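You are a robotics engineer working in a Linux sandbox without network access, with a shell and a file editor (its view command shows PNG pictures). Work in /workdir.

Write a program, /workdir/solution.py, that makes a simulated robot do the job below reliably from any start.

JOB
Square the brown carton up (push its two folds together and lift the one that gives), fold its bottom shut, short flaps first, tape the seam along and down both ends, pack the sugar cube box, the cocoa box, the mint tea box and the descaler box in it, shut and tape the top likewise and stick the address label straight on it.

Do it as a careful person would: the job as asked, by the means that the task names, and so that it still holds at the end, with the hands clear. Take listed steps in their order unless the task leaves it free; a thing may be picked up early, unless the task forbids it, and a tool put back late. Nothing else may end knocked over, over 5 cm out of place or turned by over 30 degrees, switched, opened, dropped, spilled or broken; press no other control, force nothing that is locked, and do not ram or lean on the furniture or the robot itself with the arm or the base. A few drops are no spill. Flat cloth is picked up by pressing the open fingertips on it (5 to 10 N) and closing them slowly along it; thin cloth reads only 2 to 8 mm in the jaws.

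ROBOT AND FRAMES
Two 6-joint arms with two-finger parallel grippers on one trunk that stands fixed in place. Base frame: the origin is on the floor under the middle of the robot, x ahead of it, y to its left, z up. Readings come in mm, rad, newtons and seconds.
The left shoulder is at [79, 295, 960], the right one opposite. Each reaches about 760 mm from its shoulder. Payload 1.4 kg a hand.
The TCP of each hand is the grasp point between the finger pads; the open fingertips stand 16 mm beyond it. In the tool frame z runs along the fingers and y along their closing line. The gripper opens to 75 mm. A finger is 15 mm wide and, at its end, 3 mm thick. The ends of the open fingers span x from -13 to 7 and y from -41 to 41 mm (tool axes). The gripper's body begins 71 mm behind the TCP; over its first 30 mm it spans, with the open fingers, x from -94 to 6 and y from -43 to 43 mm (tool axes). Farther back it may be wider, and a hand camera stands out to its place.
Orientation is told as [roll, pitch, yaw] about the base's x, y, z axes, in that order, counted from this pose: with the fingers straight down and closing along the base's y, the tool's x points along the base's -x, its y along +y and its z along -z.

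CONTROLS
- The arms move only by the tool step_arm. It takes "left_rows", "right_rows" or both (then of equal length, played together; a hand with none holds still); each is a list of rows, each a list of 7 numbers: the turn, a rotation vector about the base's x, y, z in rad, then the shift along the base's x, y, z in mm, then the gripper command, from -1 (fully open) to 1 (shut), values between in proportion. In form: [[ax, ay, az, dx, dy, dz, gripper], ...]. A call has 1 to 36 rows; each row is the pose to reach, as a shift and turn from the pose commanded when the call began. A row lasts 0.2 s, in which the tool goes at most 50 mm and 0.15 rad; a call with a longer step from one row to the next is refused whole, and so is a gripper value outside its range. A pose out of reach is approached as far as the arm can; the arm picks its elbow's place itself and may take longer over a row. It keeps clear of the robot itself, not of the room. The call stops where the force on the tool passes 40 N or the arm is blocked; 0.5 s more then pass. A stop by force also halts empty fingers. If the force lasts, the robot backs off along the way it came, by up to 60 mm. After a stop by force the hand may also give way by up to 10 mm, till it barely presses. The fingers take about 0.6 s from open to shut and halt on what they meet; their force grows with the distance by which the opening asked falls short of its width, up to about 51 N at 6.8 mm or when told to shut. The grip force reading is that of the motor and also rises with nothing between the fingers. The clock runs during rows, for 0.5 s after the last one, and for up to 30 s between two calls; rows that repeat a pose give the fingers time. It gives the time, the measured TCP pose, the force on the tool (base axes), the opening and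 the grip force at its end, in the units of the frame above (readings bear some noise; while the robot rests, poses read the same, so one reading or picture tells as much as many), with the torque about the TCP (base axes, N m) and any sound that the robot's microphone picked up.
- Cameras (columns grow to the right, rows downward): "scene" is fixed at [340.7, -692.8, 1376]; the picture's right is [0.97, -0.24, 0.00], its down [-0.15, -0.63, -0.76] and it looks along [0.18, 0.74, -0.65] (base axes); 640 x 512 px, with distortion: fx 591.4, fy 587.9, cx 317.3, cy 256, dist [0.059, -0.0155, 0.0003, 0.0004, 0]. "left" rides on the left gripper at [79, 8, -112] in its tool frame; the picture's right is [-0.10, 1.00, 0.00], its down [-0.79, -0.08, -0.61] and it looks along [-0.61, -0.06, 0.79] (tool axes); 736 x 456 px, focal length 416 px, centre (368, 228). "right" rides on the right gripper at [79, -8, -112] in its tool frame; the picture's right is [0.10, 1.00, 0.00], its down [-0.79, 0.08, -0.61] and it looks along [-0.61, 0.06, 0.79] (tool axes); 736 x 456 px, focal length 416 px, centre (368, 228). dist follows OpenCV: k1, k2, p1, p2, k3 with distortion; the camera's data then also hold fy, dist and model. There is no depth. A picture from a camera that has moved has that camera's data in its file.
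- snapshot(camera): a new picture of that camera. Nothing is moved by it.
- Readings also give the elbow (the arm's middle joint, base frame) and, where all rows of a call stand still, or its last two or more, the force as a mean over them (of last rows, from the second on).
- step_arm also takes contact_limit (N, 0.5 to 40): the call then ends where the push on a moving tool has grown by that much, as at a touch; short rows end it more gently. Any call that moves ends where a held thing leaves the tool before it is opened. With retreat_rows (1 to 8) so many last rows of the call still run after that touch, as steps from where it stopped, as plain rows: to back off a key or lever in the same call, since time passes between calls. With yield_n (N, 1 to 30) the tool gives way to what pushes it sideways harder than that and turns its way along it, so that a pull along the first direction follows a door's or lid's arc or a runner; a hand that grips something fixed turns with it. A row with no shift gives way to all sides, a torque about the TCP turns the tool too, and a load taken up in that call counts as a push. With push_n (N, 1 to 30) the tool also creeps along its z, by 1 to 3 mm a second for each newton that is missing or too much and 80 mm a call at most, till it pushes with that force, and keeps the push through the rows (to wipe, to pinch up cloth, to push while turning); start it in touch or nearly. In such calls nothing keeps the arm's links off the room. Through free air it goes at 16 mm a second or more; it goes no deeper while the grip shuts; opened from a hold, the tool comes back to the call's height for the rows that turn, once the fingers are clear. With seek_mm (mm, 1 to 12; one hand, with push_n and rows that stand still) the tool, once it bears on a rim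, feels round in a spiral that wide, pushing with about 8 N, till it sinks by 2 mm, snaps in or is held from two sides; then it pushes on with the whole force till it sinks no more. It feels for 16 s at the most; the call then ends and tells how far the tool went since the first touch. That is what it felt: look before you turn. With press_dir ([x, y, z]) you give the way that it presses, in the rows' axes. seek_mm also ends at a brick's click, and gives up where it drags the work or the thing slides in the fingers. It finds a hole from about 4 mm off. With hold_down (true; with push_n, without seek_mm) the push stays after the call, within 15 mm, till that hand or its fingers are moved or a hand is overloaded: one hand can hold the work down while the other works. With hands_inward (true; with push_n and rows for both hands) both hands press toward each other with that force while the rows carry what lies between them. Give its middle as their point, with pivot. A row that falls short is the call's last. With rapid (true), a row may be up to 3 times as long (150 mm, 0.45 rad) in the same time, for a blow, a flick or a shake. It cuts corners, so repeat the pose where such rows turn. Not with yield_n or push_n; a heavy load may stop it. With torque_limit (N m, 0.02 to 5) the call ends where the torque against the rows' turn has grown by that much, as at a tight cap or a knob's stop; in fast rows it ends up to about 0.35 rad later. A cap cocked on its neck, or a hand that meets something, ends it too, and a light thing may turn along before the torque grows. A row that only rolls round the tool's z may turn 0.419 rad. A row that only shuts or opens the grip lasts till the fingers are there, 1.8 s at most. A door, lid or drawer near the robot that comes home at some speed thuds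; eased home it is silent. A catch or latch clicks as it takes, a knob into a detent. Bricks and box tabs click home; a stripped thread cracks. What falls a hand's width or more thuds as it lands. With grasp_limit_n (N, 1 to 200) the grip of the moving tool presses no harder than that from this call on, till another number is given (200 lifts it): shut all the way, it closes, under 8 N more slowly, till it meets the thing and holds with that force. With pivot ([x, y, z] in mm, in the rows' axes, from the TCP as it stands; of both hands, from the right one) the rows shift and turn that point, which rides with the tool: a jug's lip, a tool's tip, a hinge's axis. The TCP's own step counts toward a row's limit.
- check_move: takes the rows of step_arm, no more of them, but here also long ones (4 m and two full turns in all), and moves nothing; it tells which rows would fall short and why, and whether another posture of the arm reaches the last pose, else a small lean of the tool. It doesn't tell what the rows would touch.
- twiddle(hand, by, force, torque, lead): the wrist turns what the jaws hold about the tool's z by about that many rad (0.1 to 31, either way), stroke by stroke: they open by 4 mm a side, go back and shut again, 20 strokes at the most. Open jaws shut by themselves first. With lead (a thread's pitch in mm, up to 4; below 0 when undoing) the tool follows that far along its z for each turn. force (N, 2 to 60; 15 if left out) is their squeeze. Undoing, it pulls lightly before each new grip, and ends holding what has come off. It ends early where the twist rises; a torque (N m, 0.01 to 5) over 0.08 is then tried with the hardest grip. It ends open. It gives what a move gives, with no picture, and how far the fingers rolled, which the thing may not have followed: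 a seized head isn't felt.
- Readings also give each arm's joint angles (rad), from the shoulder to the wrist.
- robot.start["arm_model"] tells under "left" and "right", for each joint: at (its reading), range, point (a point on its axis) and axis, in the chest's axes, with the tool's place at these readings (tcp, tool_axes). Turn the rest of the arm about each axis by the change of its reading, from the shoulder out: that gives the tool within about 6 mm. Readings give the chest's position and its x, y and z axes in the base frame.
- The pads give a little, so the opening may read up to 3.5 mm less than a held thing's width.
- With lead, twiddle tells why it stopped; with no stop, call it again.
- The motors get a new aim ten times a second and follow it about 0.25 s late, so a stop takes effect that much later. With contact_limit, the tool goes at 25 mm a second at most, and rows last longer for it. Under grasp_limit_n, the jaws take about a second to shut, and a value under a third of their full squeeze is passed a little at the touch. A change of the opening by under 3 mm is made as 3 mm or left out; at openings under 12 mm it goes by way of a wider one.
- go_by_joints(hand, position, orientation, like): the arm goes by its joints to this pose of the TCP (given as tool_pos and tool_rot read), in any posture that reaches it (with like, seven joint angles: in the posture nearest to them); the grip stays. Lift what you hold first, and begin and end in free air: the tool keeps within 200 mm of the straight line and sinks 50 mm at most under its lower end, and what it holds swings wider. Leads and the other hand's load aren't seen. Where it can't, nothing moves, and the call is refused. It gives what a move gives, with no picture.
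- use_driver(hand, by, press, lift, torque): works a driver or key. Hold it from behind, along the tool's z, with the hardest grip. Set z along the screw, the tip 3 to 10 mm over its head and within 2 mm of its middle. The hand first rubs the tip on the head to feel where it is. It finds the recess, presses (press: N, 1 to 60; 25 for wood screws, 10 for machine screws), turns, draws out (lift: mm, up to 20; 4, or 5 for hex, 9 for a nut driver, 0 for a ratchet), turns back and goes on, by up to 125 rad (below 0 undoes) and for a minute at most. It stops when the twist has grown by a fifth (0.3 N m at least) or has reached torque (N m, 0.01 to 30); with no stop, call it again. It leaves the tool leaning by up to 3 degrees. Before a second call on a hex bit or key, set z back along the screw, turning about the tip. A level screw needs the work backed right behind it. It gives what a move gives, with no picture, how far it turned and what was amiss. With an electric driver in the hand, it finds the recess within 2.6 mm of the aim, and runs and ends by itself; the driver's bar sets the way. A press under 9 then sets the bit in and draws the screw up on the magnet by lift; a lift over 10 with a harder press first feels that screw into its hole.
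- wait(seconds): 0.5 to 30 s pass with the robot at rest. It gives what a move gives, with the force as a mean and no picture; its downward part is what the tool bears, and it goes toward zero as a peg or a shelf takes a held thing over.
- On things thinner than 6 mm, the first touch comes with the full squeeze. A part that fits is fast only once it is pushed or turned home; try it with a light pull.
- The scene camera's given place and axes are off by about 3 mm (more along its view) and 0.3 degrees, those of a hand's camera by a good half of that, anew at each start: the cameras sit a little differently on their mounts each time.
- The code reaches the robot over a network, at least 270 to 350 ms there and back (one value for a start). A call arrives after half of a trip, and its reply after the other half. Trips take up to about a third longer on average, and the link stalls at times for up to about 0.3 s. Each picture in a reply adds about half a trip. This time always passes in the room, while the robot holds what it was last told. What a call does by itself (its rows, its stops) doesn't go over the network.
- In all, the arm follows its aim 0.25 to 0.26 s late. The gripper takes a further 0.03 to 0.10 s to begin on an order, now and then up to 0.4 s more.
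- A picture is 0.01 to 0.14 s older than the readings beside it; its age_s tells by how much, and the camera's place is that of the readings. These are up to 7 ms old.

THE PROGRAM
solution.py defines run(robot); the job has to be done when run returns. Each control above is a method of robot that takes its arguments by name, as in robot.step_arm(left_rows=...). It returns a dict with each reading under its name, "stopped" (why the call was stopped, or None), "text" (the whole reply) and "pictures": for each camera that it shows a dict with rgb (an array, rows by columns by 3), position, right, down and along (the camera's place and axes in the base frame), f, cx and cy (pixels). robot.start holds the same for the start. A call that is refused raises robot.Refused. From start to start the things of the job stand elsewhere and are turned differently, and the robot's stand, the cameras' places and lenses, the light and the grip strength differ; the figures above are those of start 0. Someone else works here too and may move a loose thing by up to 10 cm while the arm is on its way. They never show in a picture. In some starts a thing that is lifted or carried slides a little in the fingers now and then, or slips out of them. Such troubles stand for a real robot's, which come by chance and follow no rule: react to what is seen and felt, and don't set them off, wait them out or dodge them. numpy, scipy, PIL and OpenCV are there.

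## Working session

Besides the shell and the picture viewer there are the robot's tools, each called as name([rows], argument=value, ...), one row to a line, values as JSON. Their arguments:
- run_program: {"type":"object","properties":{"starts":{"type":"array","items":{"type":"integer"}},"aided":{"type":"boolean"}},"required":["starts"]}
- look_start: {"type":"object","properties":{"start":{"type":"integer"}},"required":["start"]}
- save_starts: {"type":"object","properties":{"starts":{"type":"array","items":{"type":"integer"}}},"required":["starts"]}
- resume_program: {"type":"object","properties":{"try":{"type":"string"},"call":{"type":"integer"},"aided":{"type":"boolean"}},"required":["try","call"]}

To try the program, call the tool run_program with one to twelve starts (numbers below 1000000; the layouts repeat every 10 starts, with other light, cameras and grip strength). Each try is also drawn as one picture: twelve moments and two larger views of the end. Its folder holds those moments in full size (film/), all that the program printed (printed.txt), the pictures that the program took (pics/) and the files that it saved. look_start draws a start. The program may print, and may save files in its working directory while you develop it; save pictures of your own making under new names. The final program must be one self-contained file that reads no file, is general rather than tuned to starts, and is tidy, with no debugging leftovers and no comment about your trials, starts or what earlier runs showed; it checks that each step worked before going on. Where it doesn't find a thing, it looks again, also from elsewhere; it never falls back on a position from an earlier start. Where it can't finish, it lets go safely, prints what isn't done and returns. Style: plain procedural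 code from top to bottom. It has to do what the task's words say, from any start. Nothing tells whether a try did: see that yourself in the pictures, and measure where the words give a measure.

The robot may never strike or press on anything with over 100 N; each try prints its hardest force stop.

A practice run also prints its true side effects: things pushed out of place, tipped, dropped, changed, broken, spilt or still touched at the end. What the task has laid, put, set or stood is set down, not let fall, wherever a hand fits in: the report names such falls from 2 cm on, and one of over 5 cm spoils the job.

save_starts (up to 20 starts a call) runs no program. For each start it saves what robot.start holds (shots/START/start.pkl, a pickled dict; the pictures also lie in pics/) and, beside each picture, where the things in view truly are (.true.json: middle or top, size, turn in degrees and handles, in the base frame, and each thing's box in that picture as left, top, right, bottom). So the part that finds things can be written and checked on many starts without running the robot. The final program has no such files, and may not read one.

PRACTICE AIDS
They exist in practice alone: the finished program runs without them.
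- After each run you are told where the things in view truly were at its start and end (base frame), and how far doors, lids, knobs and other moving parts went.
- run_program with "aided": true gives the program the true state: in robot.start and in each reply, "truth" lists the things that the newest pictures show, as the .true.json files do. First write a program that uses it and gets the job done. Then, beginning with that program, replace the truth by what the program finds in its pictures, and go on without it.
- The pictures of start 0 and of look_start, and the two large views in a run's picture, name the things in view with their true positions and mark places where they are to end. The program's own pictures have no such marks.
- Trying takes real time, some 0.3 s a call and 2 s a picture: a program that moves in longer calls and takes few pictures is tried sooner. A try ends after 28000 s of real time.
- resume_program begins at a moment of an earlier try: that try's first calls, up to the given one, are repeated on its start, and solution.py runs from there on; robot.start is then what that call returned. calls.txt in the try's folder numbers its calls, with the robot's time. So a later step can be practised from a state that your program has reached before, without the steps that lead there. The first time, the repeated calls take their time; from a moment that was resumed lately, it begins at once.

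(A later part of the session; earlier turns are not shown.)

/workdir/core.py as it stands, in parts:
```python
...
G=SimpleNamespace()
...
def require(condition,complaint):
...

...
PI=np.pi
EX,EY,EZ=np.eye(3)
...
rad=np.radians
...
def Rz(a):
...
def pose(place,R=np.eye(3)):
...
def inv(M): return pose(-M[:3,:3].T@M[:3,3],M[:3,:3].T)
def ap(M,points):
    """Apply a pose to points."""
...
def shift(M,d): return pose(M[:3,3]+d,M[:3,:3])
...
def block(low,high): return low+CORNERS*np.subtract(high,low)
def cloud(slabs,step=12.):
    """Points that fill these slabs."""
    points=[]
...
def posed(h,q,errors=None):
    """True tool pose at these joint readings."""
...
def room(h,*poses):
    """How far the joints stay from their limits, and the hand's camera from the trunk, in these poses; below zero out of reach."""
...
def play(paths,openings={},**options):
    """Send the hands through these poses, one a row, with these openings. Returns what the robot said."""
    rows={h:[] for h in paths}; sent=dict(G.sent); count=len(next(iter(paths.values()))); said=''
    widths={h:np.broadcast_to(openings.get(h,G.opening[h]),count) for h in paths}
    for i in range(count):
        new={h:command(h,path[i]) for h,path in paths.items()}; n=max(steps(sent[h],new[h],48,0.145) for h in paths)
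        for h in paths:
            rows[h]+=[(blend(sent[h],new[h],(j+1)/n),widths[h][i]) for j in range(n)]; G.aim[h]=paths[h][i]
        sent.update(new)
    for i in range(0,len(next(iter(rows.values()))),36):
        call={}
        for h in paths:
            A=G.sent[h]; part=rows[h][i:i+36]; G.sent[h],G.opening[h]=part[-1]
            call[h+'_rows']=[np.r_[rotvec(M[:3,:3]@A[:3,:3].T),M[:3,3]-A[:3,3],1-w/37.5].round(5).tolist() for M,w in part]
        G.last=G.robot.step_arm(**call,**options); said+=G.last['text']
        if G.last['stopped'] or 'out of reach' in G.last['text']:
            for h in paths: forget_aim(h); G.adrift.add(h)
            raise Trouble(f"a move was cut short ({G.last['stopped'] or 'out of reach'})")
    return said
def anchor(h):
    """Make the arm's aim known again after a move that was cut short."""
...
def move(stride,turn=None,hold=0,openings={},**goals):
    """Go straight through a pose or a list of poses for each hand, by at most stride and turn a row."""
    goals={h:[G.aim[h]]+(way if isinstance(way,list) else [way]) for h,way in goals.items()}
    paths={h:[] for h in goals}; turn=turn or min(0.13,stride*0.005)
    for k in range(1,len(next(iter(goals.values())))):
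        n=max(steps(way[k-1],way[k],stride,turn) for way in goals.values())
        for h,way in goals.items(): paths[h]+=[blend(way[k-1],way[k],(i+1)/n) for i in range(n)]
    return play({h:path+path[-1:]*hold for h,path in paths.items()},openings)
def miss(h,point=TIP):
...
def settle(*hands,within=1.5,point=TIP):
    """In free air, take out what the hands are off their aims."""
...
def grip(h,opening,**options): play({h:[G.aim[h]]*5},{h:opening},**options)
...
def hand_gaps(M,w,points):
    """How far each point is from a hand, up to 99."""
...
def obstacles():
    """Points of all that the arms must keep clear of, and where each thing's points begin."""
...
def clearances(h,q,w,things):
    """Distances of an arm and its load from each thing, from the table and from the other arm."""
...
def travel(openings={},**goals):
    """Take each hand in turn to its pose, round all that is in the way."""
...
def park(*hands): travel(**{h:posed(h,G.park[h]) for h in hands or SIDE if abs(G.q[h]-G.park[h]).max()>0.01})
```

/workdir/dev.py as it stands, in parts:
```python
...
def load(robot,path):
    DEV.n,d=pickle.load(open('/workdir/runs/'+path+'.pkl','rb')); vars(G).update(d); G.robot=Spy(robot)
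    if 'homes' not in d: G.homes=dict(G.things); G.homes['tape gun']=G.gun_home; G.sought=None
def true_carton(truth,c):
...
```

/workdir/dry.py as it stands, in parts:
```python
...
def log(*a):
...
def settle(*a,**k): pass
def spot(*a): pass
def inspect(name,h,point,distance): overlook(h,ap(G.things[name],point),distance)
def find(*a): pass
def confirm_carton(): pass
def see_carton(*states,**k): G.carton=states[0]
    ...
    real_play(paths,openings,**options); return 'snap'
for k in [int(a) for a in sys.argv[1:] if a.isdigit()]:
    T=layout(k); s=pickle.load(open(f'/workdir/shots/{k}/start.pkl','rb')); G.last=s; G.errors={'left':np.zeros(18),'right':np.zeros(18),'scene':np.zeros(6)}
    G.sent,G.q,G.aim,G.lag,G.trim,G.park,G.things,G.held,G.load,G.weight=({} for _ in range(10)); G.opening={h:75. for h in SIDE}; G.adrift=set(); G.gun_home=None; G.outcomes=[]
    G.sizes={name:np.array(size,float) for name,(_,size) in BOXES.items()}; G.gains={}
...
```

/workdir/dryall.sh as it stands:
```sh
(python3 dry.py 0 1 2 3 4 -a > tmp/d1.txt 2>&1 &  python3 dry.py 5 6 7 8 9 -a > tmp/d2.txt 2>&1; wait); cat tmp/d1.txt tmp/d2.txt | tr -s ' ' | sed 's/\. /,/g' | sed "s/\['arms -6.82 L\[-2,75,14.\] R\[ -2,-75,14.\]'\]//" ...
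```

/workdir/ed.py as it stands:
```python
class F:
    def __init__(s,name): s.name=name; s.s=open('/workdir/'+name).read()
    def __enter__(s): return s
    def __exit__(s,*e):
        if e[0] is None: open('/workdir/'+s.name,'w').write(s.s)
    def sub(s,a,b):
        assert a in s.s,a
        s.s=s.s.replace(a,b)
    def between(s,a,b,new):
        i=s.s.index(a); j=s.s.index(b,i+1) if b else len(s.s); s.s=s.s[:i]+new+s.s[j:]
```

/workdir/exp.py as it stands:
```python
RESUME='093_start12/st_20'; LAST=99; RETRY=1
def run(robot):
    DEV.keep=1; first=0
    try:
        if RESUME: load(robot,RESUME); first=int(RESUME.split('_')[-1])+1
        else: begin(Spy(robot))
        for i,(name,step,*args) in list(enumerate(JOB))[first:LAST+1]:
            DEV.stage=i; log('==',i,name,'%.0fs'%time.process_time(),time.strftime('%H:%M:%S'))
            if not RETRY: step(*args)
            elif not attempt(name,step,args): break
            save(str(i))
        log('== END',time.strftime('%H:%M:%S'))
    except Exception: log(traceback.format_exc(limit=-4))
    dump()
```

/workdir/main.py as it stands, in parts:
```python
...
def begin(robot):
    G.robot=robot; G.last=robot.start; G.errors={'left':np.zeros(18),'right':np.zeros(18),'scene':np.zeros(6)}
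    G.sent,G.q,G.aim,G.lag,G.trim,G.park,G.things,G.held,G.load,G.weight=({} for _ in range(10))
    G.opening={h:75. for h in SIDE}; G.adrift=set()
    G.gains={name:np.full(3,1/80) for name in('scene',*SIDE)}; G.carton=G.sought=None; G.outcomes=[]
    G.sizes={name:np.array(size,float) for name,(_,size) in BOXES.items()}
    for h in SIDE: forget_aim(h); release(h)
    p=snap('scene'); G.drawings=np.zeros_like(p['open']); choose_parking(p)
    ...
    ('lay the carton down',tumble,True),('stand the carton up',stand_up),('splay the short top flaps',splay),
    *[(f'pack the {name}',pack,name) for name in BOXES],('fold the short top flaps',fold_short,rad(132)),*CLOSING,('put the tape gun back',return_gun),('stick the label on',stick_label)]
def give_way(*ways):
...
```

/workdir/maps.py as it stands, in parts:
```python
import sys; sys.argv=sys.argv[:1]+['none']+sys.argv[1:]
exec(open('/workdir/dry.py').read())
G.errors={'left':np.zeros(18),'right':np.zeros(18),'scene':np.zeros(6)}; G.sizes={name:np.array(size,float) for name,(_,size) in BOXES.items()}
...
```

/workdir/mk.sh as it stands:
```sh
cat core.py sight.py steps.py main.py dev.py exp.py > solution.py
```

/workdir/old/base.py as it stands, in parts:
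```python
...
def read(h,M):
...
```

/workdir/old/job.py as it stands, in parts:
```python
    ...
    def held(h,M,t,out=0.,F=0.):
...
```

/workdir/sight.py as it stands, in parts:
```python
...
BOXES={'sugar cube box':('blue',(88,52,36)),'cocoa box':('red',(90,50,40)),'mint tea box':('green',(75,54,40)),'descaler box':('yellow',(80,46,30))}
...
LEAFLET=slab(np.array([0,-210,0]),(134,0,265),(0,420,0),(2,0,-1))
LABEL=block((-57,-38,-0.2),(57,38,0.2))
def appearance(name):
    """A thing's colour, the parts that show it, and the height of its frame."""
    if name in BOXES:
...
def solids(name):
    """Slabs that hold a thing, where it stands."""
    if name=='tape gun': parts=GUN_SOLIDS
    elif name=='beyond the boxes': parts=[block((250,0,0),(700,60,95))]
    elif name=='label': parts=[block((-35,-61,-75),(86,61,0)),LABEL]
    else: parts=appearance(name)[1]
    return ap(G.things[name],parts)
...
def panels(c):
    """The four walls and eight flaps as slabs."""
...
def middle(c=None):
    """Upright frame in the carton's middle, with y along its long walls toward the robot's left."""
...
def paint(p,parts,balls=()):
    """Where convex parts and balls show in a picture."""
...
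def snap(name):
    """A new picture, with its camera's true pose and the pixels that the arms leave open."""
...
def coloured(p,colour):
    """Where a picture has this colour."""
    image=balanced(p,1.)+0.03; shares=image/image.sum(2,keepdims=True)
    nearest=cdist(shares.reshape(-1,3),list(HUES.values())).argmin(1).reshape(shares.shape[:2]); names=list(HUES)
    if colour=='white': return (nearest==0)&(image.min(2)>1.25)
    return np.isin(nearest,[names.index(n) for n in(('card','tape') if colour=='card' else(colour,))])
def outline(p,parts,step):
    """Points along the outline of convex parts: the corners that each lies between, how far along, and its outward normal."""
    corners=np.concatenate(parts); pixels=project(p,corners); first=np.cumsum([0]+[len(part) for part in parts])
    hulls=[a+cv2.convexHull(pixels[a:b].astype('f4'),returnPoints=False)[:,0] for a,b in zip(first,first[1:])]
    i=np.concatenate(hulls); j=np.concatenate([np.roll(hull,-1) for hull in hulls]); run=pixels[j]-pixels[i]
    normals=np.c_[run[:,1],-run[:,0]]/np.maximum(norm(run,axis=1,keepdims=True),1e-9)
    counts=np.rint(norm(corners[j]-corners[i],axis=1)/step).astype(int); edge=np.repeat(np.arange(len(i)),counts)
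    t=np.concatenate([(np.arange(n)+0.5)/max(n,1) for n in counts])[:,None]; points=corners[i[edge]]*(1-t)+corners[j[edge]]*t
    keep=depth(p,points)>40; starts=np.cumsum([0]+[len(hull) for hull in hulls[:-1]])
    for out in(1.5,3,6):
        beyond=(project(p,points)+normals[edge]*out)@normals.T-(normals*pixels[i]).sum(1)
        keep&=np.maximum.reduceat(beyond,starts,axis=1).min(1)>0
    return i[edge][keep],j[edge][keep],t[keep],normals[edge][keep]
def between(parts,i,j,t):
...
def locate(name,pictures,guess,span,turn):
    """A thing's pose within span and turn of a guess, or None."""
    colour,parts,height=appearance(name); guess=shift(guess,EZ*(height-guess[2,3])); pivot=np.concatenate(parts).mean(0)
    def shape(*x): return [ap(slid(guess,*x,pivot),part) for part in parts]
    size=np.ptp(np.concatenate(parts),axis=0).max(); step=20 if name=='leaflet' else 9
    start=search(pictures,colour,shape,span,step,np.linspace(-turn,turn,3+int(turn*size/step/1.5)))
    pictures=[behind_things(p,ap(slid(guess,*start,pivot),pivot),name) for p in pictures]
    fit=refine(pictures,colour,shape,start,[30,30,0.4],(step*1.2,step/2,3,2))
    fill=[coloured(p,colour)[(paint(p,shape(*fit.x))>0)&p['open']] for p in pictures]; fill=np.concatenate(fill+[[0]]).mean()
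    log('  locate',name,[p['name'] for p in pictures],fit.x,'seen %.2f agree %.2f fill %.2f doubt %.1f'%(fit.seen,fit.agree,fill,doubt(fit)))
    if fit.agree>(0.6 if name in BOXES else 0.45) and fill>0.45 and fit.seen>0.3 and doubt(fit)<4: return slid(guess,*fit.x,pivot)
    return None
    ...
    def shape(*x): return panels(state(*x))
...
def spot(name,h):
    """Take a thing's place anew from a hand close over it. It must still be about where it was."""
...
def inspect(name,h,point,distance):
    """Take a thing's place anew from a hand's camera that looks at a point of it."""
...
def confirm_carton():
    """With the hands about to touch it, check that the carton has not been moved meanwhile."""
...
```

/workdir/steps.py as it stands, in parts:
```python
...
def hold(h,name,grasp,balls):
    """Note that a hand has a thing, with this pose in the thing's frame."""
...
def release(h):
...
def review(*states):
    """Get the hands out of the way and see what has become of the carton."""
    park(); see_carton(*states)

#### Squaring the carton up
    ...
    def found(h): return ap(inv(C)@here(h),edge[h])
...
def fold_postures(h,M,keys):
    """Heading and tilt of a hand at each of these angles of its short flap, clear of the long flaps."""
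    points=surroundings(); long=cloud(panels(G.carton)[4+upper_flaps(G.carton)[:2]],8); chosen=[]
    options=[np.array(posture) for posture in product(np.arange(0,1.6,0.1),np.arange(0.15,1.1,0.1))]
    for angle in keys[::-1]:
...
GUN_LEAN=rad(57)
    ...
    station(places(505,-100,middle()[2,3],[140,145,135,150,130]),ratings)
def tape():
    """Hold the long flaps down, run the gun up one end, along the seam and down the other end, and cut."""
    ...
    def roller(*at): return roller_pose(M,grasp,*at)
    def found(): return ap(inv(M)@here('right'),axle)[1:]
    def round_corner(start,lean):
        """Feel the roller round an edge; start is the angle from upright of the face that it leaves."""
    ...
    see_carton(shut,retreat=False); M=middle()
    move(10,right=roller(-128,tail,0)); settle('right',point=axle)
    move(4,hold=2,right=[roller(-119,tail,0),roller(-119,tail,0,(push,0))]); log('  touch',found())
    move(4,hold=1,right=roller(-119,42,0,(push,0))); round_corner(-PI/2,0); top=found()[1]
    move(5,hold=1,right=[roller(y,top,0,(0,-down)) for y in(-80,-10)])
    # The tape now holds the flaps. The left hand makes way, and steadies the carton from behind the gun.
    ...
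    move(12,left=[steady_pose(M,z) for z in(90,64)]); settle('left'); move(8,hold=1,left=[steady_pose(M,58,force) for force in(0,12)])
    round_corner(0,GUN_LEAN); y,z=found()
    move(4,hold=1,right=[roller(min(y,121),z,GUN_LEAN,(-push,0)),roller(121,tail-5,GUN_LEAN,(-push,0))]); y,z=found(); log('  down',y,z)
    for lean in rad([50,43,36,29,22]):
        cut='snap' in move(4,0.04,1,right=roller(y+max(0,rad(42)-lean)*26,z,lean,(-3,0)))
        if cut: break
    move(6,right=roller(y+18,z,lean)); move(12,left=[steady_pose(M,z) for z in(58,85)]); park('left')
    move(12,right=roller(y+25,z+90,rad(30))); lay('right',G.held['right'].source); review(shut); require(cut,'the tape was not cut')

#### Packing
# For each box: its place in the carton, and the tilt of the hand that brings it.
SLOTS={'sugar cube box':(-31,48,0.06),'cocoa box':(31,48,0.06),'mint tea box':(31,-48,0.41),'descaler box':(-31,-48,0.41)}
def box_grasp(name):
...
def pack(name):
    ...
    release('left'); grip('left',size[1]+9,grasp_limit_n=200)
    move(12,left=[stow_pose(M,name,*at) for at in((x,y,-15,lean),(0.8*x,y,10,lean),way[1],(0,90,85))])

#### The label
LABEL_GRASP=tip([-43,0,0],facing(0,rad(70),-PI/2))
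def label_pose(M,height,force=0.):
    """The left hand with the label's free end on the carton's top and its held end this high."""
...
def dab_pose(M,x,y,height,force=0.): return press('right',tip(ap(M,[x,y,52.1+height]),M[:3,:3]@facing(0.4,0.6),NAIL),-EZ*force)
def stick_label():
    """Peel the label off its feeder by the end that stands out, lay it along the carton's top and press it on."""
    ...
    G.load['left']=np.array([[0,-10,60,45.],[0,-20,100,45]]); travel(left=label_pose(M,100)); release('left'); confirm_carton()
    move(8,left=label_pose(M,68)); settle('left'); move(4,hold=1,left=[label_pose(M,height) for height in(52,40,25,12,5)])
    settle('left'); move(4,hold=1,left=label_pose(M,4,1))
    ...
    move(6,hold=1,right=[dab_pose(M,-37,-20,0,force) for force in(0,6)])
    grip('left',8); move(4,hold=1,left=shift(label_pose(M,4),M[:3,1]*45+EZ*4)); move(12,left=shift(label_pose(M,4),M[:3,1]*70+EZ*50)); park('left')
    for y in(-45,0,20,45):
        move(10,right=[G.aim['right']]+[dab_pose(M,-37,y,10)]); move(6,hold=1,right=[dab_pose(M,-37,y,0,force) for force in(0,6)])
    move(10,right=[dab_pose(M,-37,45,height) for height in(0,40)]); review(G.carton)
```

```bash
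cd /workdir && cat > t.py <<'E'
from ed import F
with F('core.py') as f:
    f.sub('''one a row, with these openings. Returns what the robot said."""''','''one a row, with these openings."""''')
    f.sub("count=len(next(iter(paths.values()))); said=''","count=len(next(iter(paths.values())))")
    f.sub("; said+=G.last['text']","; G.heard+=G.last['text'].partition('heard:')[2].partition('\\n')[0]")
    f.sub("    return said\n",'''def listen():
    """The sounds that have been heard since this was last asked."""
    sounds,G.heard=G.heard,''; return sounds
''')
    f.sub("    return play({h:path+path[-1:]*hold","    play({h:path+path[-1:]*hold")
with F('sight.py') as f:
    f.sub("    elif name=='label': parts=[block((-35,-61,-75),(86,61,0)),LABEL]\n","    elif name=='label': parts=[FEEDER,LABEL]\n    elif name=='feeder': parts=[FEEDER]\n")
    f.sub("LABEL=block((-57,-38,-0.2),(57,38,0.2))\n","LABEL=block((-57,-38,-0.2),(57,38,0.2))\nFEEDER=block((-35,-61,-75),(86,61,0))\n")
    f.sub("def outline(",'''def share(p,colour,parts):
    """How much of what a picture shows of these parts has this colour."""
    inside=(paint(p,parts)>0)&p['open']; return coloured(p,colour)[inside].sum()/(inside.sum()+1)
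def outline(''')
    f.sub("fill=[coloured(p,colour)[(paint(p,shape(*fit.x))>0)&p['open']] for p in pictures]; fill=np.concatenate(fill+[[0]]).mean()","fill=max(share(p,colour,shape(*fit.x)) for p in pictures)")
with F('steps.py') as f:
    f.sub("    move(10,right=roller(-128,tail,0)); settle('right',point=axle)\n","    move(10,right=roller(-128,tail,0)); settle('right',point=axle); listen()\n")
    f.sub("round_corner(-PI/2,0); top=found()[1]\n","round_corner(-PI/2,0); top=found()[1]; sounds=[listen()]\n")
    f.sub("    round_corner(0,GUN_LEAN); y,z=found()\n","    sounds.append(listen()); round_corner(0,GUN_LEAN); y,z=found()\n")
    f.sub("y,z=found(); log('  down',y,z)","y,z=found(); sounds.append(listen()); log('  down',y,z,sounds)")
    f.sub("        cut='snap' in move(4,0.04,1,right=roller(y+max(0,rad(42)-lean)*26,z,lean,(-3,0)))\n","        move(4,0.04,1,right=roller(y+max(0,rad(42)-lean)*26,z,lean,(-3,0))); cut='snap' in listen()\n")
    f.sub("review(shut); require(cut,'the tape was not cut')\n","""review(shut)
    scene=snap('scene'); seam=[ap(middle(),block((-12,y,52),(12,y+15,52.2))) for y in range(-97,90,15)]; log('  seam',[round(share(scene,'tape',[part]),1) for part in seam])
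    require(all('rip' in sound and 'snap' not in sound for sound in sounds),'the tape did not run off in one piece')
    require(min(share(scene,'tape',[part]) for part in seam)>0.3,'the tape does not cover the seam')
""")
    f.sub("def tape():",'''def tape():''')
    f.sub("(x,y,-15,lean),(0.8*x,y,10,lean),way[1],(0,90,85))])\n","""(x,y,-15,lean),(0.8*x,y,10,lean),way[1],(0,90,85))])
    log('  in slot',share(snap('left'),BOXES[name][0],[ap(M@pose([x,y,size[2]/2-47],Rz(PI/2)),block(-size/2,size/2))]))
""")
    f.between("def stick_label","    move(8,left=label_pose(M,68))",'''def peel_label():
    """Peel the label off its feeder by the end that stands out."""
    inspect('label','left',[0,0,0],240); B=G.things['label']; P=B@LABEL_GRASP
    travel({'left':26},left=shift(P,-B[:3,0]*45)); settle('left'); move(8,left=P); settle('left'); grip('left',0)
    move(5,hold=1,left=[shift(P,EZ*up-B[:3,0]*back) for back,up in((15,0),(40,3),(70,8),(100,20),(110,60))])
    left=share(snap('scene'),'white',[ap(B,LABEL)]); log('  label left',left); snap('left')
    require(left<0.4,'the label has stayed on its feeder')
    hold('left','label',LABEL_GRASP,np.array([[0,0,0,45.],[40,0,-10,45]])); G.things['feeder']=B
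def stick_label():
    """Lay the label along the carton's top and press it on."""
    require(G.held['left'],'the label has been lost'); M=middle()
    travel(left=label_pose(M,100)); confirm_carton()
''')
    f.sub("    grip('left',8); move(4,hold=1","    release('left'); grip('left',8); move(4,hold=1")
    f.sub("for height in(0,40)]); review(G.carton)","""for height in(0,40)]); review(G.carton)
    on=share(snap('scene'),'white',[ap(middle()@pose([-37,0,52.1],Rz(PI/2)),LABEL)]); log('  label on',on)
    require(on>0.4,'the label is not on the carton')""")
with F('sight.py') as f:
    f.sub("    return np.isin(nearest,[names.index(n) for n in(('card','tape') if colour=='card' else(colour,))])","    return np.isin(nearest,[names.index(n) for n in(('card','tape') if colour=='card' else(colour,))])")
with F('main.py') as f:
    f.sub("G.adrift=set()","G.adrift=set(); G.heard=''")
    f.sub("('stick the label on',stick_label)","('peel the label off',peel_label),('stick the label on',stick_label)")
with F('dev.py') as f: f.sub("    if 'homes' not in d","    G.heard=''\n    if 'homes' not in d")
with F('exp.py') as f: f.sub("RESUME='093_start12/st_20'","RESUME=None")
with F('dry.py') as f:
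    f.sub("def spot(*a): pass","def spot(*a): pass\ndef share(*a): return 1.\ndef listen(): return 'snap'")
    f.sub("G.adrift=set();","G.adrift=set(); G.heard='';")
E
python3 t.py; sh mk.sh; UPTO= python3 dry.py 5 2>&1 | tr -s ' ' | cut -c1-200
```

```text
== layout 5 front 358.0
 open the carton: -> [ 495. -144.] 90 2s ['thing 2.56 right tape gun tcp[ 596. -373. 768.] at[ 579. -433. 808.] tool[ 8. -42. -61.]'] 
 fold the short bottom flaps: -> [435. -20.] 90 2s ['arms -6.82 L[-2. 75. 14.] R[ -2. -75. 14.]'] 
 fold the far long flap: -> [ 475. -100.] 140 7s ['room 0.03 left'] ['route left 2 87 lack 6 (carton gap -2 at 0.2)'] 
 tape the seam: -> [ 475. -100.] 140 8s ['arms -0.75 L[-0. 47. 67.] R[ -1. -37. 160.]'] 
 fold the short top flaps: -> [425. -70.] 142 0s ['-9.09 @1 fold_postures'] a pose is out of reach of the left arm[264]
```

```bash
cd /workdir && cat > t.py <<'E'
from ed import F
with F('steps.py') as f:
    f.sub("product(np.arange(0,1.6,0.1),np.arange(0.15,1.1,0.1))","product(np.arange(0,2.35,0.1),np.arange(0.15,1.1,0.1))")
E
python3 t.py; sh mk.sh; time sh dryall.sh 'open the\|square the\|near long\|arms -0.75\|line 37' | sed 's/ *[0-9]*s / /'
```

```text
== layout 0 front 311.0
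 fold the far long flap: -> [ 475,-100.] 140 ['room 0.03 left'] ['route left 2 87 lack 6 (carton gap -2 at 0.2)'] 
== layout 1 front 318.0
 fold the far long flap: -> [ 475,-100.] 140 ['room -0.09 left'] ['route left 2 97 lack 13 (carton gap 1 at 0.4)'] 
== layout 2 front 315.0
 fold the far long flap: -> [ 475,-100.] 140 ['room 0.03 left'] ['route left 2 81 lack 7 (carton gap 0 at 0.3)'] 
== layout 3 front 307.0
 fold the far long flap: -> [ 475,-100.] 140 ['room 0.03 left'] 
== layout 4 front 265.0
 fold the far long flap: -> [ 475,-100.] 140 ['room -0.09 left'] ['route left 2 97 lack 13 (carton gap 1 at 0.4)'] 
 lay the carton down: -> [450,-20.] 90 ['thing 3.34 left beyond the boxes tcp[464,112,885.] at[499,364,845.] tool[ -87,-41,-239.]'] ['0.34 @14 tumble'] 
== layout 5 front 358.0
 fold the far long flap: -> [ 475,-100.] 140 ['room 0.03 left'] ['route left 2 87 lack 6 (carton gap -2 at 0.2)'] 
== layout 6 front 250.0
 fold the far long flap: -> [ 475,-100.] 140 ['room 0.03 left'] ['route left 2 87 lack 6 (carton gap -2 at 0.2)'] 
== layout 7 front 350.0
 fold the far long flap: -> [ 475,-100.] 140 ['room 0.03 left'] 
 lay the carton down: -> [510,-35.] 90 ['room -0.01 right pressed line 195 #1'] ['0.34 @15 tumble'] 
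 stand the carton up: -> [425,-70.] 134 ['0.36 @37 pack_places'] 
 splay the short top flaps: -> [425,-70.] 134 ['0.36 @37 pack_places'] 
 pack the sugar cube box: -> [425,-70.] 134 ['0.36 @37 pack_places'] 
== layout 8 front 239.0
 fold the far long flap: -> [ 475,-100.] 140 ['route left 1 91 lack 12 (carton gap -9 at 0.2)'] 
== layout 9 front 298.0
 fold the far long flap: -> [ 475,-100.] 140 ['room 0.03 left'] ['route left 2 87 lack 6 (carton gap -2 at 0.2)'] 
real	5m47.075s
user	11m17.730s
sys	0m2.971s
```

```bash
cd /workdir && cat > t.py <<'E'
import sys,os
os.environ['UPTO']='fold the far long flap'; sys.argv=['x','8']
src=open('/workdir/dry.py').read().replace("for k in [int(a)","""real_route=route
def route(h,goal,w):
    way=real_route(h,goal,w)
    if NOTES and 'route' in NOTES[-1] and not hasattr(G,'shown'):
        G.shown=1; M=middle(); th=obstacles()
        for a,b in zip(way,way[1:]):
            for q in np.linspace(a,b,6):
                P=posed(h,q); pts=cloud(panels(G.carton)); j=hand_gaps(P,w,pts).argmin()
                print(ap(inv(M),P[:3,3]).round(),(inv(M)@P)[:3,2].round(2)*10,q.round(2)*10,'gap',clearances(h,q,w,th)[-4:].round(),'at',ap(inv(M),pts[j]).round(),ap(inv(P),pts[j]).round(),round(room(h,P),2))
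    return way
for k in [int(a)""")
exec(src)
E
python3 t.py | tr -s ' ' | cut -c1-200
```

```text
== layout 8 front 239.0
 fold the short bottom flaps: -> [405. -20.] 90 2s ['arms -6.82 L[-2. 75. 14.] R[ -2. -75. 14.]'] 
[-52. 9. 11.] [ 9.2 0. -3.9] [11. 3.3 22. -2. 25.4 6.6] gap [ 54. -9. 86. 194.] at [-77. 23. 105.] [-76. 14. -59.] 0.32
[-36. 41. 74.] [ 9.1 -0. -4.1] [10.1 1. 21.9 -0.2 24.5 6.1] gap [ 56. -8. 150. 226.] at [-77. 34. 127.] [-32. -8. -59.] 0.47
[-33. 84. 131.] [ 9.1 -0.1 -4.2] [ 9.1 -1.2 21.8 1.5 23.6 5.6] gap [ 58. 13. 208. 270.] at [-77. 102. 127.] [ 20. 19. -38.] 0.5
[-44. 133. 180.] [ 9.1 -0.3 -4.2] [ 8.1 -3.5 21.6 3.3 22.7 5.1] gap [ 59. 57. 256. 322.] at [-77. 102. 127.] [ 65. -25. -6.] 0.43
[-70. 185. 219.] [ 9.1 -0.4 -4.1] [ 7.2 -5.7 21.5 5.1 21.8 4.7] gap [ 60. 87. 293. 381.] at [-77. 79. 72.] [149. -84. 57.] 0.8
[-108. 233. 245.] [ 9.2 -0.5 -3.8] [ 6.2 -7.9 21.4 6.8 20.9 4.2] gap [ 59. 99. 316. 438.] at [-77. 105. 50.] [184. -95. 110.] 0.74
[-108. 233. 245.] [ 9.2 -0.5 -3.8] [ 6.2 -7.9 21.4 6.8 20.9 4.2] gap [ 59. 99. 316. 438.] at [-77. 105. 50.] [184. -95. 110.] 0.74
[-82. 291. 222.] [ 8.3 1.5 -5.4] [ 3.2 -6.4 20.5 7.9 19.9 3.3] gap [ 60. 99. 317. 472.] at [-77. 105. 50.] [ 168. -176. 69.] 0.75
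[-74. 357. 198.] [ 6.6 3. -6.9] [ 0.1 -4.8 19.6 8.9 18.8 2.5] gap [ 60. 99. 319. 526.] at [-77. 105. 50.] [ 166. -239. 25.] 0.65
[-86. 426. 175.] [ 4.6 3.5 -8.1] [-2.9 -3.2 18.8 9.9 17.8 1.7] gap [ 60. 99. 321. 530.] at [-77. 105. 50.] [ 189. -288. -8.] 0.54
[-118. 490. 152.] [ 2.7 3.1 -9.1] [-6. -1.6 17.9 11. 16.7 0.8] gap [ 61. 99. 325. 535.] at [-77. 105. 50.] [ 235. -324. -16.] 0.44
[-168. 544. 131.] [ 1.5 1.9 -9.7] [-9. -0. 17. 12. 15.7 0. ] gap [ 63. 99. 315. 543.] at [-77. 105. 50.] [ 298. -344. 10.] 0.34
 fold the far long flap: -> [ 475. -100.] 140 7s ['route left 1 91 lack 12 (carton gap -9 at 0.2)'] 
```

```bash
cd /workdir && cat > t.py <<'E'
from ed import F
with F('steps.py') as f:
    f.sub("    park(); see_carton(*states)\n","    before,G.carton=G.carton,states[0]; park(); G.carton=before; see_carton(*states)\n")
E
python3 t.py; sh mk.sh; UPTO='fold the near long flap' python3 dry.py 1 8 | tr -s ' ' | cut -c1-200
```

```text
== layout 1 front 318.0
 open the carton: -> [495. -84.] 90 1s ['thing 3.55 right tape gun tcp[ 428. -248. 770.] at[ 503. -317. 808.] tool[-95. -27. -46.]'] 
 fold the short bottom flaps: -> [420. -20.] 90 1s ['arms -6.82 L[-2. 75. 14.] R[ -2. -75. 14.]'] 
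== layout 8 front 239.0
 fold the short bottom flaps: -> [405. -20.] 90 1s ['arms -6.82 L[-2. 75. 14.] R[ -2. -75. 14.]'] 
```

run_program(starts=[27,25,24,23], aided=true)

```text
start 27: the program ran to its end; ended at 1481 s after 571 calls; force stops 0; side effects: none; picture: runs/096_start27/film.png
truly, at the start (base frame, mm): sugar cube box middle [405.0, 127.0, 768.0], turned 2.0 degrees; brown carton inside top [484.0, -26.0, 828.0], turned -98.0 degrees; cocoa box middle [400.0, 220.0, 770.0], turned -14.0 degrees; mint tea box middle [521.0, 132.0, 770.0], turned -21.0 degrees; descaler box middle [526.0, 240.0, 765.0], turned 16.0 degrees; address label middle [688.0, 152.0, 825.0], turned -100.0 degrees; brown carton front bottom flap middle [440.0, -20.0, 752.0], turned to 0.0 degrees (shut 90.0, open 0.0); brown carton back bottom flap middle [419.0, -168.0, 761.0], turned to 0.0 degrees (shut 90.0, open 0.0); brown carton left bottom flap middle [448.0, 9.0, 758.0], turned to 0.0 degrees (shut 90.0, open 0.0); brown carton right bottom flap middle [418.0, -199.0, 754.0], turned to -0.0 degrees (shut 90.0, open 0.0); brown carton back wall middle [507.0, -181.0, 761.0], turned to 178.0 degrees (shut 90.0, open 0.0); brown carton left wall middle [532.0, -3.0, 758.0], turned to 2.0 degrees (shut 90.0, open 0.0); brown carton right wall middle [502.0, -211.0, 754.0], turned to 2.0 degrees (shut 90.0, open 0.0); teal t-shirt middle [487.0, 493.0, 799.0], its own corners (two of the hem, then the upper outer ends) [[495.0, 400.0, 758.0], [469.0, 503.0, 757.0], [611.0, 412.0, 767.0], [428.0, 425.0, 756.0]], the middle of its top edge [519.0, 601.0, 759.0], 12% lying open; kit crate middle [510.0, 501.0, 792.0], turned 0.0 degrees; brown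 carton left top flap middle [616.0, -15.0, 758.0], turned to 0.0 degrees (shut 90.0, open 0.0)
truly, at the end (base frame, mm): brown carton middle [471.0, -30.0, 802.0], turned -53.0 degrees; sugar cube box middle [405.0, 127.0, 768.0], turned 2.0 degrees; cocoa box middle [400.0, 220.0, 770.0], turned -14.0 degrees; mint tea box middle [520.0, 132.0, 770.0], turned -22.0 degrees; descaler box middle [526.0, 240.0, 765.0], turned 16.0 degrees; address label middle [688.0, 152.0, 825.0], turned -100.0 degrees; teal t-shirt middle [487.0, 493.0, 799.0], its own corners (two of the hem, then the upper outer ends) [[495.0, 400.0, 758.0], [469.0, 503.0, 757.0], [611.0, 412.0, 767.0], [428.0, 425.0, 756.0]], the middle of its top edge [519.0, 601.0, 759.0], 12% lying open; kit crate middle [510.0, 501.0, 792.0], turned 0.0 degrees
truly, parts that move: brown carton front bottom flap turns from 90 (shut) to 0 (open) degrees: 0 at the start, -1.5 to 90.6 on the way, 90.3 at the end; brown carton back bottom flap turns from 90 (shut) to 0 (open) degrees: 0 at the start, 0 to 90.6 on the way, 90.1 at the end; brown carton left bottom flap turns from 90 (shut) to 0 (open) degrees: 0 at the start, 0 to 164.9 on the way, 97.4 at the end; brown carton right bottom flap turns from 90 (shut) to 0 (open) degrees: -0 at the start, -0 to 163.9 on the way, 96.7 at the end; brown carton back wall turns from 90 (shut) to 0 (open) degrees: 178 at the start, 45 to 178 on the way, 92.6 at the end; brown carton left wall turns from 90 (shut) to 0 (open) degrees: 2 at the start, 2 to 135 on the way, 87.4 at the end; brown carton right wall turns from 90 (shut) to 0 (open) degrees: 2 at the start, 2 to 135 on the way, 87.4 at the end; brown carton left top flap turns from 90 (shut) to 0 (open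) degrees: 0 at the start, 0 to 0 on the way, -0 at the end
Could not tape the seam: a move was cut short (out of reach).
Could not tape the seam: the tape did not run off in one piece.
Could not stand the carton up: the carton has not stood up.
Could not stand the carton up: the carton is not to be seen.
Could not stand the carton up: the carton is not to be seen.
Could not stand the carton up: the carton is not to be seen.

start 25: the program ran to its end; ended at 313 s after 147 calls; force stops 0; side effects: parcel back is still touched; picture: runs/096_start25/film.png
truly, at the start (base frame, mm): brown carton middle [508.0, -119.0, 752.0], turned -74.0 degrees; sugar cube box middle [424.0, 153.0, 768.0], turned 20.0 degrees; brown carton inside top [465.0, -131.0, 828.0], turned -74.0 degrees; cocoa box middle [412.0, 259.0, 770.0], turned -13.0 degrees; mint tea box middle [537.0, 156.0, 770.0], turned -15.0 degrees; descaler box middle [534.0, 264.0, 765.0], turned -2.0 degrees; address label middle [668.0, 182.0, 825.0], turned -69.0 degrees; brown carton left bottom flap middle [418.0, -113.0, 758.0], turned to 0.0 degrees (shut 90.0, open 0.0); brown carton front bottom flap middle [423.0, -143.0, 752.0], turned to 0.0 degrees (shut 90.0, open 0.0); brown carton left wall middle [500.0, -90.0, 758.0], turned to 2.0 degrees (shut 90.0, open 0.0); brown carton back bottom flap middle [464.0, -287.0, 761.0], turned to 0.0 degrees (shut 90.0, open 0.0); brown carton right bottom flap middle [477.0, -315.0, 754.0], turned to -0.0 degrees (shut 90.0, open 0.0); brown carton left top flap middle [582.0, -66.0, 758.0], turned to 0.0 degrees (shut 90.0, open 0.0); brown carton back wall middle [550.0, -263.0, 761.0], turned to 178.0 degrees (shut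 90.0, open 0.0); brown carton front top flap middle [594.0, -94.0, 752.0], turned to 0.0 degrees (shut 90.0, open 0.0); brown carton right wall middle [558.0, -292.0, 754.0], turned to 2.0 degrees (shut 90.0, open 0.0)
truly, at the end (base frame, mm): sugar cube box middle [424.0, 153.0, 768.0], turned 20.0 degrees; brown carton inside top [446.0, -56.0, 828.0], turned -77.0 degrees; cocoa box middle [412.0, 259.0, 770.0], turned -13.0 degrees; mint tea box middle [537.0, 156.0, 770.0], turned -15.0 degrees; descaler box middle [534.0, 264.0, 765.0], turned -2.0 degrees; address label middle [668.0, 182.0, 825.0], turned -69.0 degrees; brown carton left wall middle [483.0, -17.0, 758.0], turned to 2.0 degrees (shut 90.0, open 0.0); brown carton right wall middle [529.0, -222.0, 754.0], turned to 2.0 degrees (shut 90.0, open 0.0); brown carton left bottom flap middle [400.0, -35.0, 758.0], turned to 0.0 degrees (shut 90.0, open 0.0); brown carton left top flap middle [566.0, 2.0, 758.0], turned to 0.0 degrees (shut 90.0, open 0.0); brown carton front bottom flap middle [403.0, -66.0, 752.0], turned to 0.0 degrees (shut 90.0, open 0.0); brown carton back wall middle [523.0, -192.0, 761.0], turned to 178.0 degrees (shut 90.0, open 0.0); brown carton right bottom flap middle [446.0, -240.0, 754.0], turned to -0.0 degrees (shut 90.0, open 0.0); brown carton front top flap middle [577.0, -27.0, 752.0], turned to 0.0 degrees (shut 90.0, open 0.0); brown carton back bottom flap middle [436.0, -212.0, 761.0], turned to 0.0 degrees (shut 90.0, open 0.0); brown carton back top flap middle [609.0, -173.0, 761.0], turned to 0.0 degrees (shut 90.0, open 0.0)
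truly, parts that move: brown carton left bottom flap turns from 90 (shut) to 0 (open) degrees: 0 at the start, 0 to 0 on the way, 0 at the end; brown carton front bottom flap turns from 90 (shut) to 0 (open) degrees: 0 at the start, 0 to 0 on the way, 0 at the end; brown carton left wall turns from 90 (shut) to 0 (open) degrees: 2 at the start, 2 to 2 on the way, 2 at the end; brown carton back bottom flap turns from 90 (shut) to 0 (open) degrees: 0 at the start, 0 to 0 on the way, 0 at the end; brown carton right bottom flap turns from 90 (shut) to 0 (open) degrees: -0 at the start, -0 to -0 on the way, -0 at the end; brown carton left top flap turns from 90 (shut) to 0 (open) degrees: 0 at the start, 0 to 0 on the way, 0 at the end; brown carton back wall turns from 90 (shut) to 0 (open) degrees: 178 at the start, 178 to 178 on the way, 178 at the end; brown carton front top flap turns from 90 (shut) to 0 (open) degrees: 0 at the start, 0 to 0 on the way, 0 at the end
Could not open the carton: a move was cut short (stopped in row 10 (left hand): the arm was blocked (hand on something outside); the commanded pose is now the measured one).
Could not open the carton: a move was cut short (stopped in row 10 (left hand): the arm was blocked (hand on something outside); the commanded pose is now the measured one).
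Could not open the carton: the fingers missed the folds.
Could not open the carton: the fingers missed the folds.

start 24: the program ran to its end; ended at 265 s after 121 calls; force stops 0; side effects: none; picture: runs/096_start24/film.png
truly, at the start (base frame, mm): brown carton middle [405.0, -56.0, 752.0], turned -90.0 degrees; sugar cube box middle [310.0, 144.0, 768.0], turned 0.0 degrees; brown carton inside top [360.0, -56.0, 828.0], turned -90.0 degrees; cocoa box middle [310.0, 244.0, 770.0], turned 0.0 degrees; mint tea box middle [435.0, 144.0, 770.0], turned 0.0 degrees; descaler box middle [435.0, 244.0, 765.0], turned 0.0 degrees; address label middle [564.0, 169.0, 825.0], turned -90.0 degrees; brown carton left bottom flap middle [320.0, -26.0, 758.0], turned to 0.0 degrees (shut 90.0, open 0.0); brown carton front bottom flap middle [316.0, -56.0, 752.0], turned to 0.0 degrees (shut 90.0, open 0.0); brown carton left wall middle [405.0, -26.0, 758.0], turned to 2.0 degrees (shut 90.0, open 0.0); brown carton back bottom flap middle [316.0, -206.0, 761.0], turned to 0.0 degrees (shut 90.0, open 0.0); brown carton right bottom flap middle [320.0, -236.0, 754.0], turned to -0.0 degrees (shut 90.0, open 0.0); brown carton back wall middle [405.0, -206.0, 761.0], turned to 178.0 degrees (shut 90.0, open 0.0); teal t-shirt middle [388.0, 492.0, 799.0], its own corners (two of the hem, then the upper outer ends) [[395.0, 400.0, 758.0], [370.0, 503.0, 757.0], [511.0, 412.0, 767.0], [328.0, 425.0, 756.0]], the middle of its top edge [419.0, 601.0, 759.0], 12% lying open; brown carton left top flap middle [490.0, -26.0, 758.0], turned to 0.0 degrees (shut 90.0, open 0.0); brown carton front top flap middle [494.0, -56.0, 752.0], turned to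 0.0 degrees (shut 90.0, open 0.0)
truly, at the end (base frame, mm): brown carton middle [460.0, -98.0, 752.0], turned -91.0 degrees; sugar cube box middle [310.0, 144.0, 768.0], turned 0.0 degrees; brown carton inside top [415.0, -98.0, 829.0], turned -91.0 degrees; cocoa box middle [310.0, 244.0, 770.0], turned 0.0 degrees; mint tea box middle [435.0, 144.0, 770.0], turned 0.0 degrees; brown carton left bottom flap middle [375.0, -56.0, 794.0], turned to 0.0 degrees (shut 90.0, open 0.0); brown carton front bottom flap middle [371.0, -97.0, 752.0], turned to -0.0 degrees (shut 90.0, open 0.0); red tape gun middle [429.0, -431.0, 779.0], turned 0.0 degrees; brown carton right wall middle [457.0, -269.0, 791.0], turned to 30.9 degrees (shut 90.0, open 0.0); brown carton back wall middle [458.0, -227.0, 833.0], turned to 149.1 degrees (shut 90.0, open 0.0); brown carton right bottom flap middle [372.0, -268.0, 791.0], turned to -0.0 degrees (shut 90.0, open 0.0); brown carton back bottom flap middle [369.0, -226.0, 833.0], turned to 0.0 degrees (shut 90.0, open 0.0); brown carton right top flap middle [542.0, -270.0, 791.0], turned to -0.0 degrees (shut 90.0, open 0.0); brown carton back top flap middle [547.0, -228.0, 833.0], turned to 0.0 degrees (shut 90.0, open 0.0); brown carton left wall middle [460.0, -57.0, 794.0], turned to 30.9 degrees (shut 90.0, open 0.0); brown carton left top flap middle [545.0, -58.0, 794.0], turned to 0.0 degrees (shut 90.0, open 0.0)
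truly, parts that move: brown carton left bottom flap turns from 90 (shut) to 0 (open) degrees: 0 at the start, 0 to 0 on the way, 0 at the end; brown carton front bottom flap turns from 90 (shut) to 0 (open) degrees: 0 at the start, 0 to 0 on the way, -0 at the end; brown carton left wall turns from 90 (shut) to 0 (open) degrees: 2 at the start, 2 to 86.7 on the way, 30.9 at the end; brown carton back bottom flap turns from 90 (shut) to 0 (open) degrees: 0 at the start, 0 to 0 on the way, 0 at the end; brown carton right bottom flap turns from 90 (shut) to 0 (open) degrees: -0 at the start, -0 to -0 on the way, -0 at the end; brown carton back wall turns from 90 (shut) to 0 (open) degrees: 178 at the start, 93.3 to 178 on the way, 149.1 at the end; brown carton left top flap turns from 90 (shut) to 0 (open) degrees: 0 at the start, 0 to 0 on the way, 0 at the end; brown carton front top flap turns from 90 (shut) to 0 (open) degrees: 0 at the start, 0 to 0 on the way, 0 at the end
Could not square the carton: a move was cut short (out of reach).
Could not square the carton: a move was cut short (out of reach).
Could not square the carton: a move was cut short (out of reach).
Could not square the carton: a move was cut short (out of reach).

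start 23: the program ran to its end; ended at 1753 s after 658 calls; force stops 0; side effects: none; picture: runs/096_start23/film.png
truly, at the start (base frame, mm): brown carton middle [481.0, -40.0, 752.0], turned -99.0 degrees; sugar cube box middle [356.0, 161.0, 768.0], turned -14.0 degrees; brown carton inside top [437.0, -33.0, 828.0], turned -99.0 degrees; cocoa box middle [366.0, 270.0, 770.0], turned -18.0 degrees; mint tea box middle [470.0, 143.0, 770.0], turned -1.0 degrees; descaler box middle [480.0, 221.0, 765.0], turned 7.0 degrees; address label middle [599.0, 174.0, 825.0], turned -95.0 degrees; brown carton back bottom flap middle [371.0, -175.0, 761.0], turned to 0.0 degrees (shut 90.0, open 0.0); brown carton left bottom flap middle [401.0, 3.0, 758.0], turned to 0.0 degrees (shut 90.0, open 0.0); brown carton front bottom flap middle [393.0, -26.0, 752.0], turned to 0.0 degrees (shut 90.0, open 0.0); brown carton right bottom flap middle [370.0, -205.0, 754.0], turned to -0.0 degrees (shut 90.0, open 0.0); brown carton left wall middle [485.0, -10.0, 758.0], turned to 2.0 degrees (shut 90.0, open 0.0); brown carton back wall middle [458.0, -188.0, 761.0], turned to 178.0 degrees (shut 90.0, open 0.0); brown carton right wall middle [454.0, -218.0, 754.0], turned to 2.0 degrees (shut 90.0, open 0.0); label feeder middle [625.0, 172.0, 787.0], turned -95.0 degrees; teal t-shirt middle [437.0, 493.0, 799.0], its own corners (two of the hem, then the upper outer ends) [[445.0, 400.0, 758.0], [419.0, 503.0, 757.0], [561.0, 412.0, 767.0], [378.0, 425.0, 756.0]], the middle of its top edge [469.0, 601.0, 759.0], 12% lying open
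truly, at the end (base frame, mm): brown carton middle [553.0, -40.0, 802.0], turned -47.0 degrees; address label middle [473.0, -119.0, 855.0], turned -137.0 degrees; teal t-shirt middle [437.0, 493.0, 799.0], its own corners (two of the hem, then the upper outer ends) [[445.0, 400.0, 758.0], [419.0, 503.0, 757.0], [561.0, 412.0, 767.0], [378.0, 425.0, 756.0]], the middle of its top edge [469.0, 601.0, 759.0], 12% lying open; kit crate middle [460.0, 501.0, 792.0], turned 0.0 degrees; red tape gun middle [473.0, -421.0, 779.0], turned 7.0 degrees; brown carton back wall middle [443.0, -147.0, 802.0], turned to 90.8 degrees (shut 90.0, open 0.0)
truly, parts that move: brown carton back bottom flap turns from 90 (shut) to 0 (open) degrees: 0 at the start, -1.8 to 90.6 on the way, 90 at the end; brown carton left bottom flap turns from 90 (shut) to 0 (open) degrees: 0 at the start, 0 to 164.1 on the way, 89.7 at the end; brown carton front bottom flap turns from 90 (shut) to 0 (open) degrees: 0 at the start, -2.3 to 90.6 on the way, 90 at the end; brown carton right bottom flap turns from 90 (shut) to 0 (open) degrees: -0 at the start, -0 to 162.3 on the way, 89.7 at the end; brown carton left wall turns from 90 (shut) to 0 (open) degrees: 2 at the start, 2 to 135 on the way, 89.2 at the end; brown carton back wall turns from 90 (shut) to 0 (open) degrees: 178 at the start, 45 to 178 on the way, 90.8 at the end; brown carton right wall turns from 90 (shut) to 0 (open) degrees: 2 at the start, 2 to 135 on the way, 89.2 at the end; brown carton back top flap turns from 90 (shut) to 0 (open) degrees: 0 at the start, -2.2 to 90.3 on the way, 90 at the end
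```

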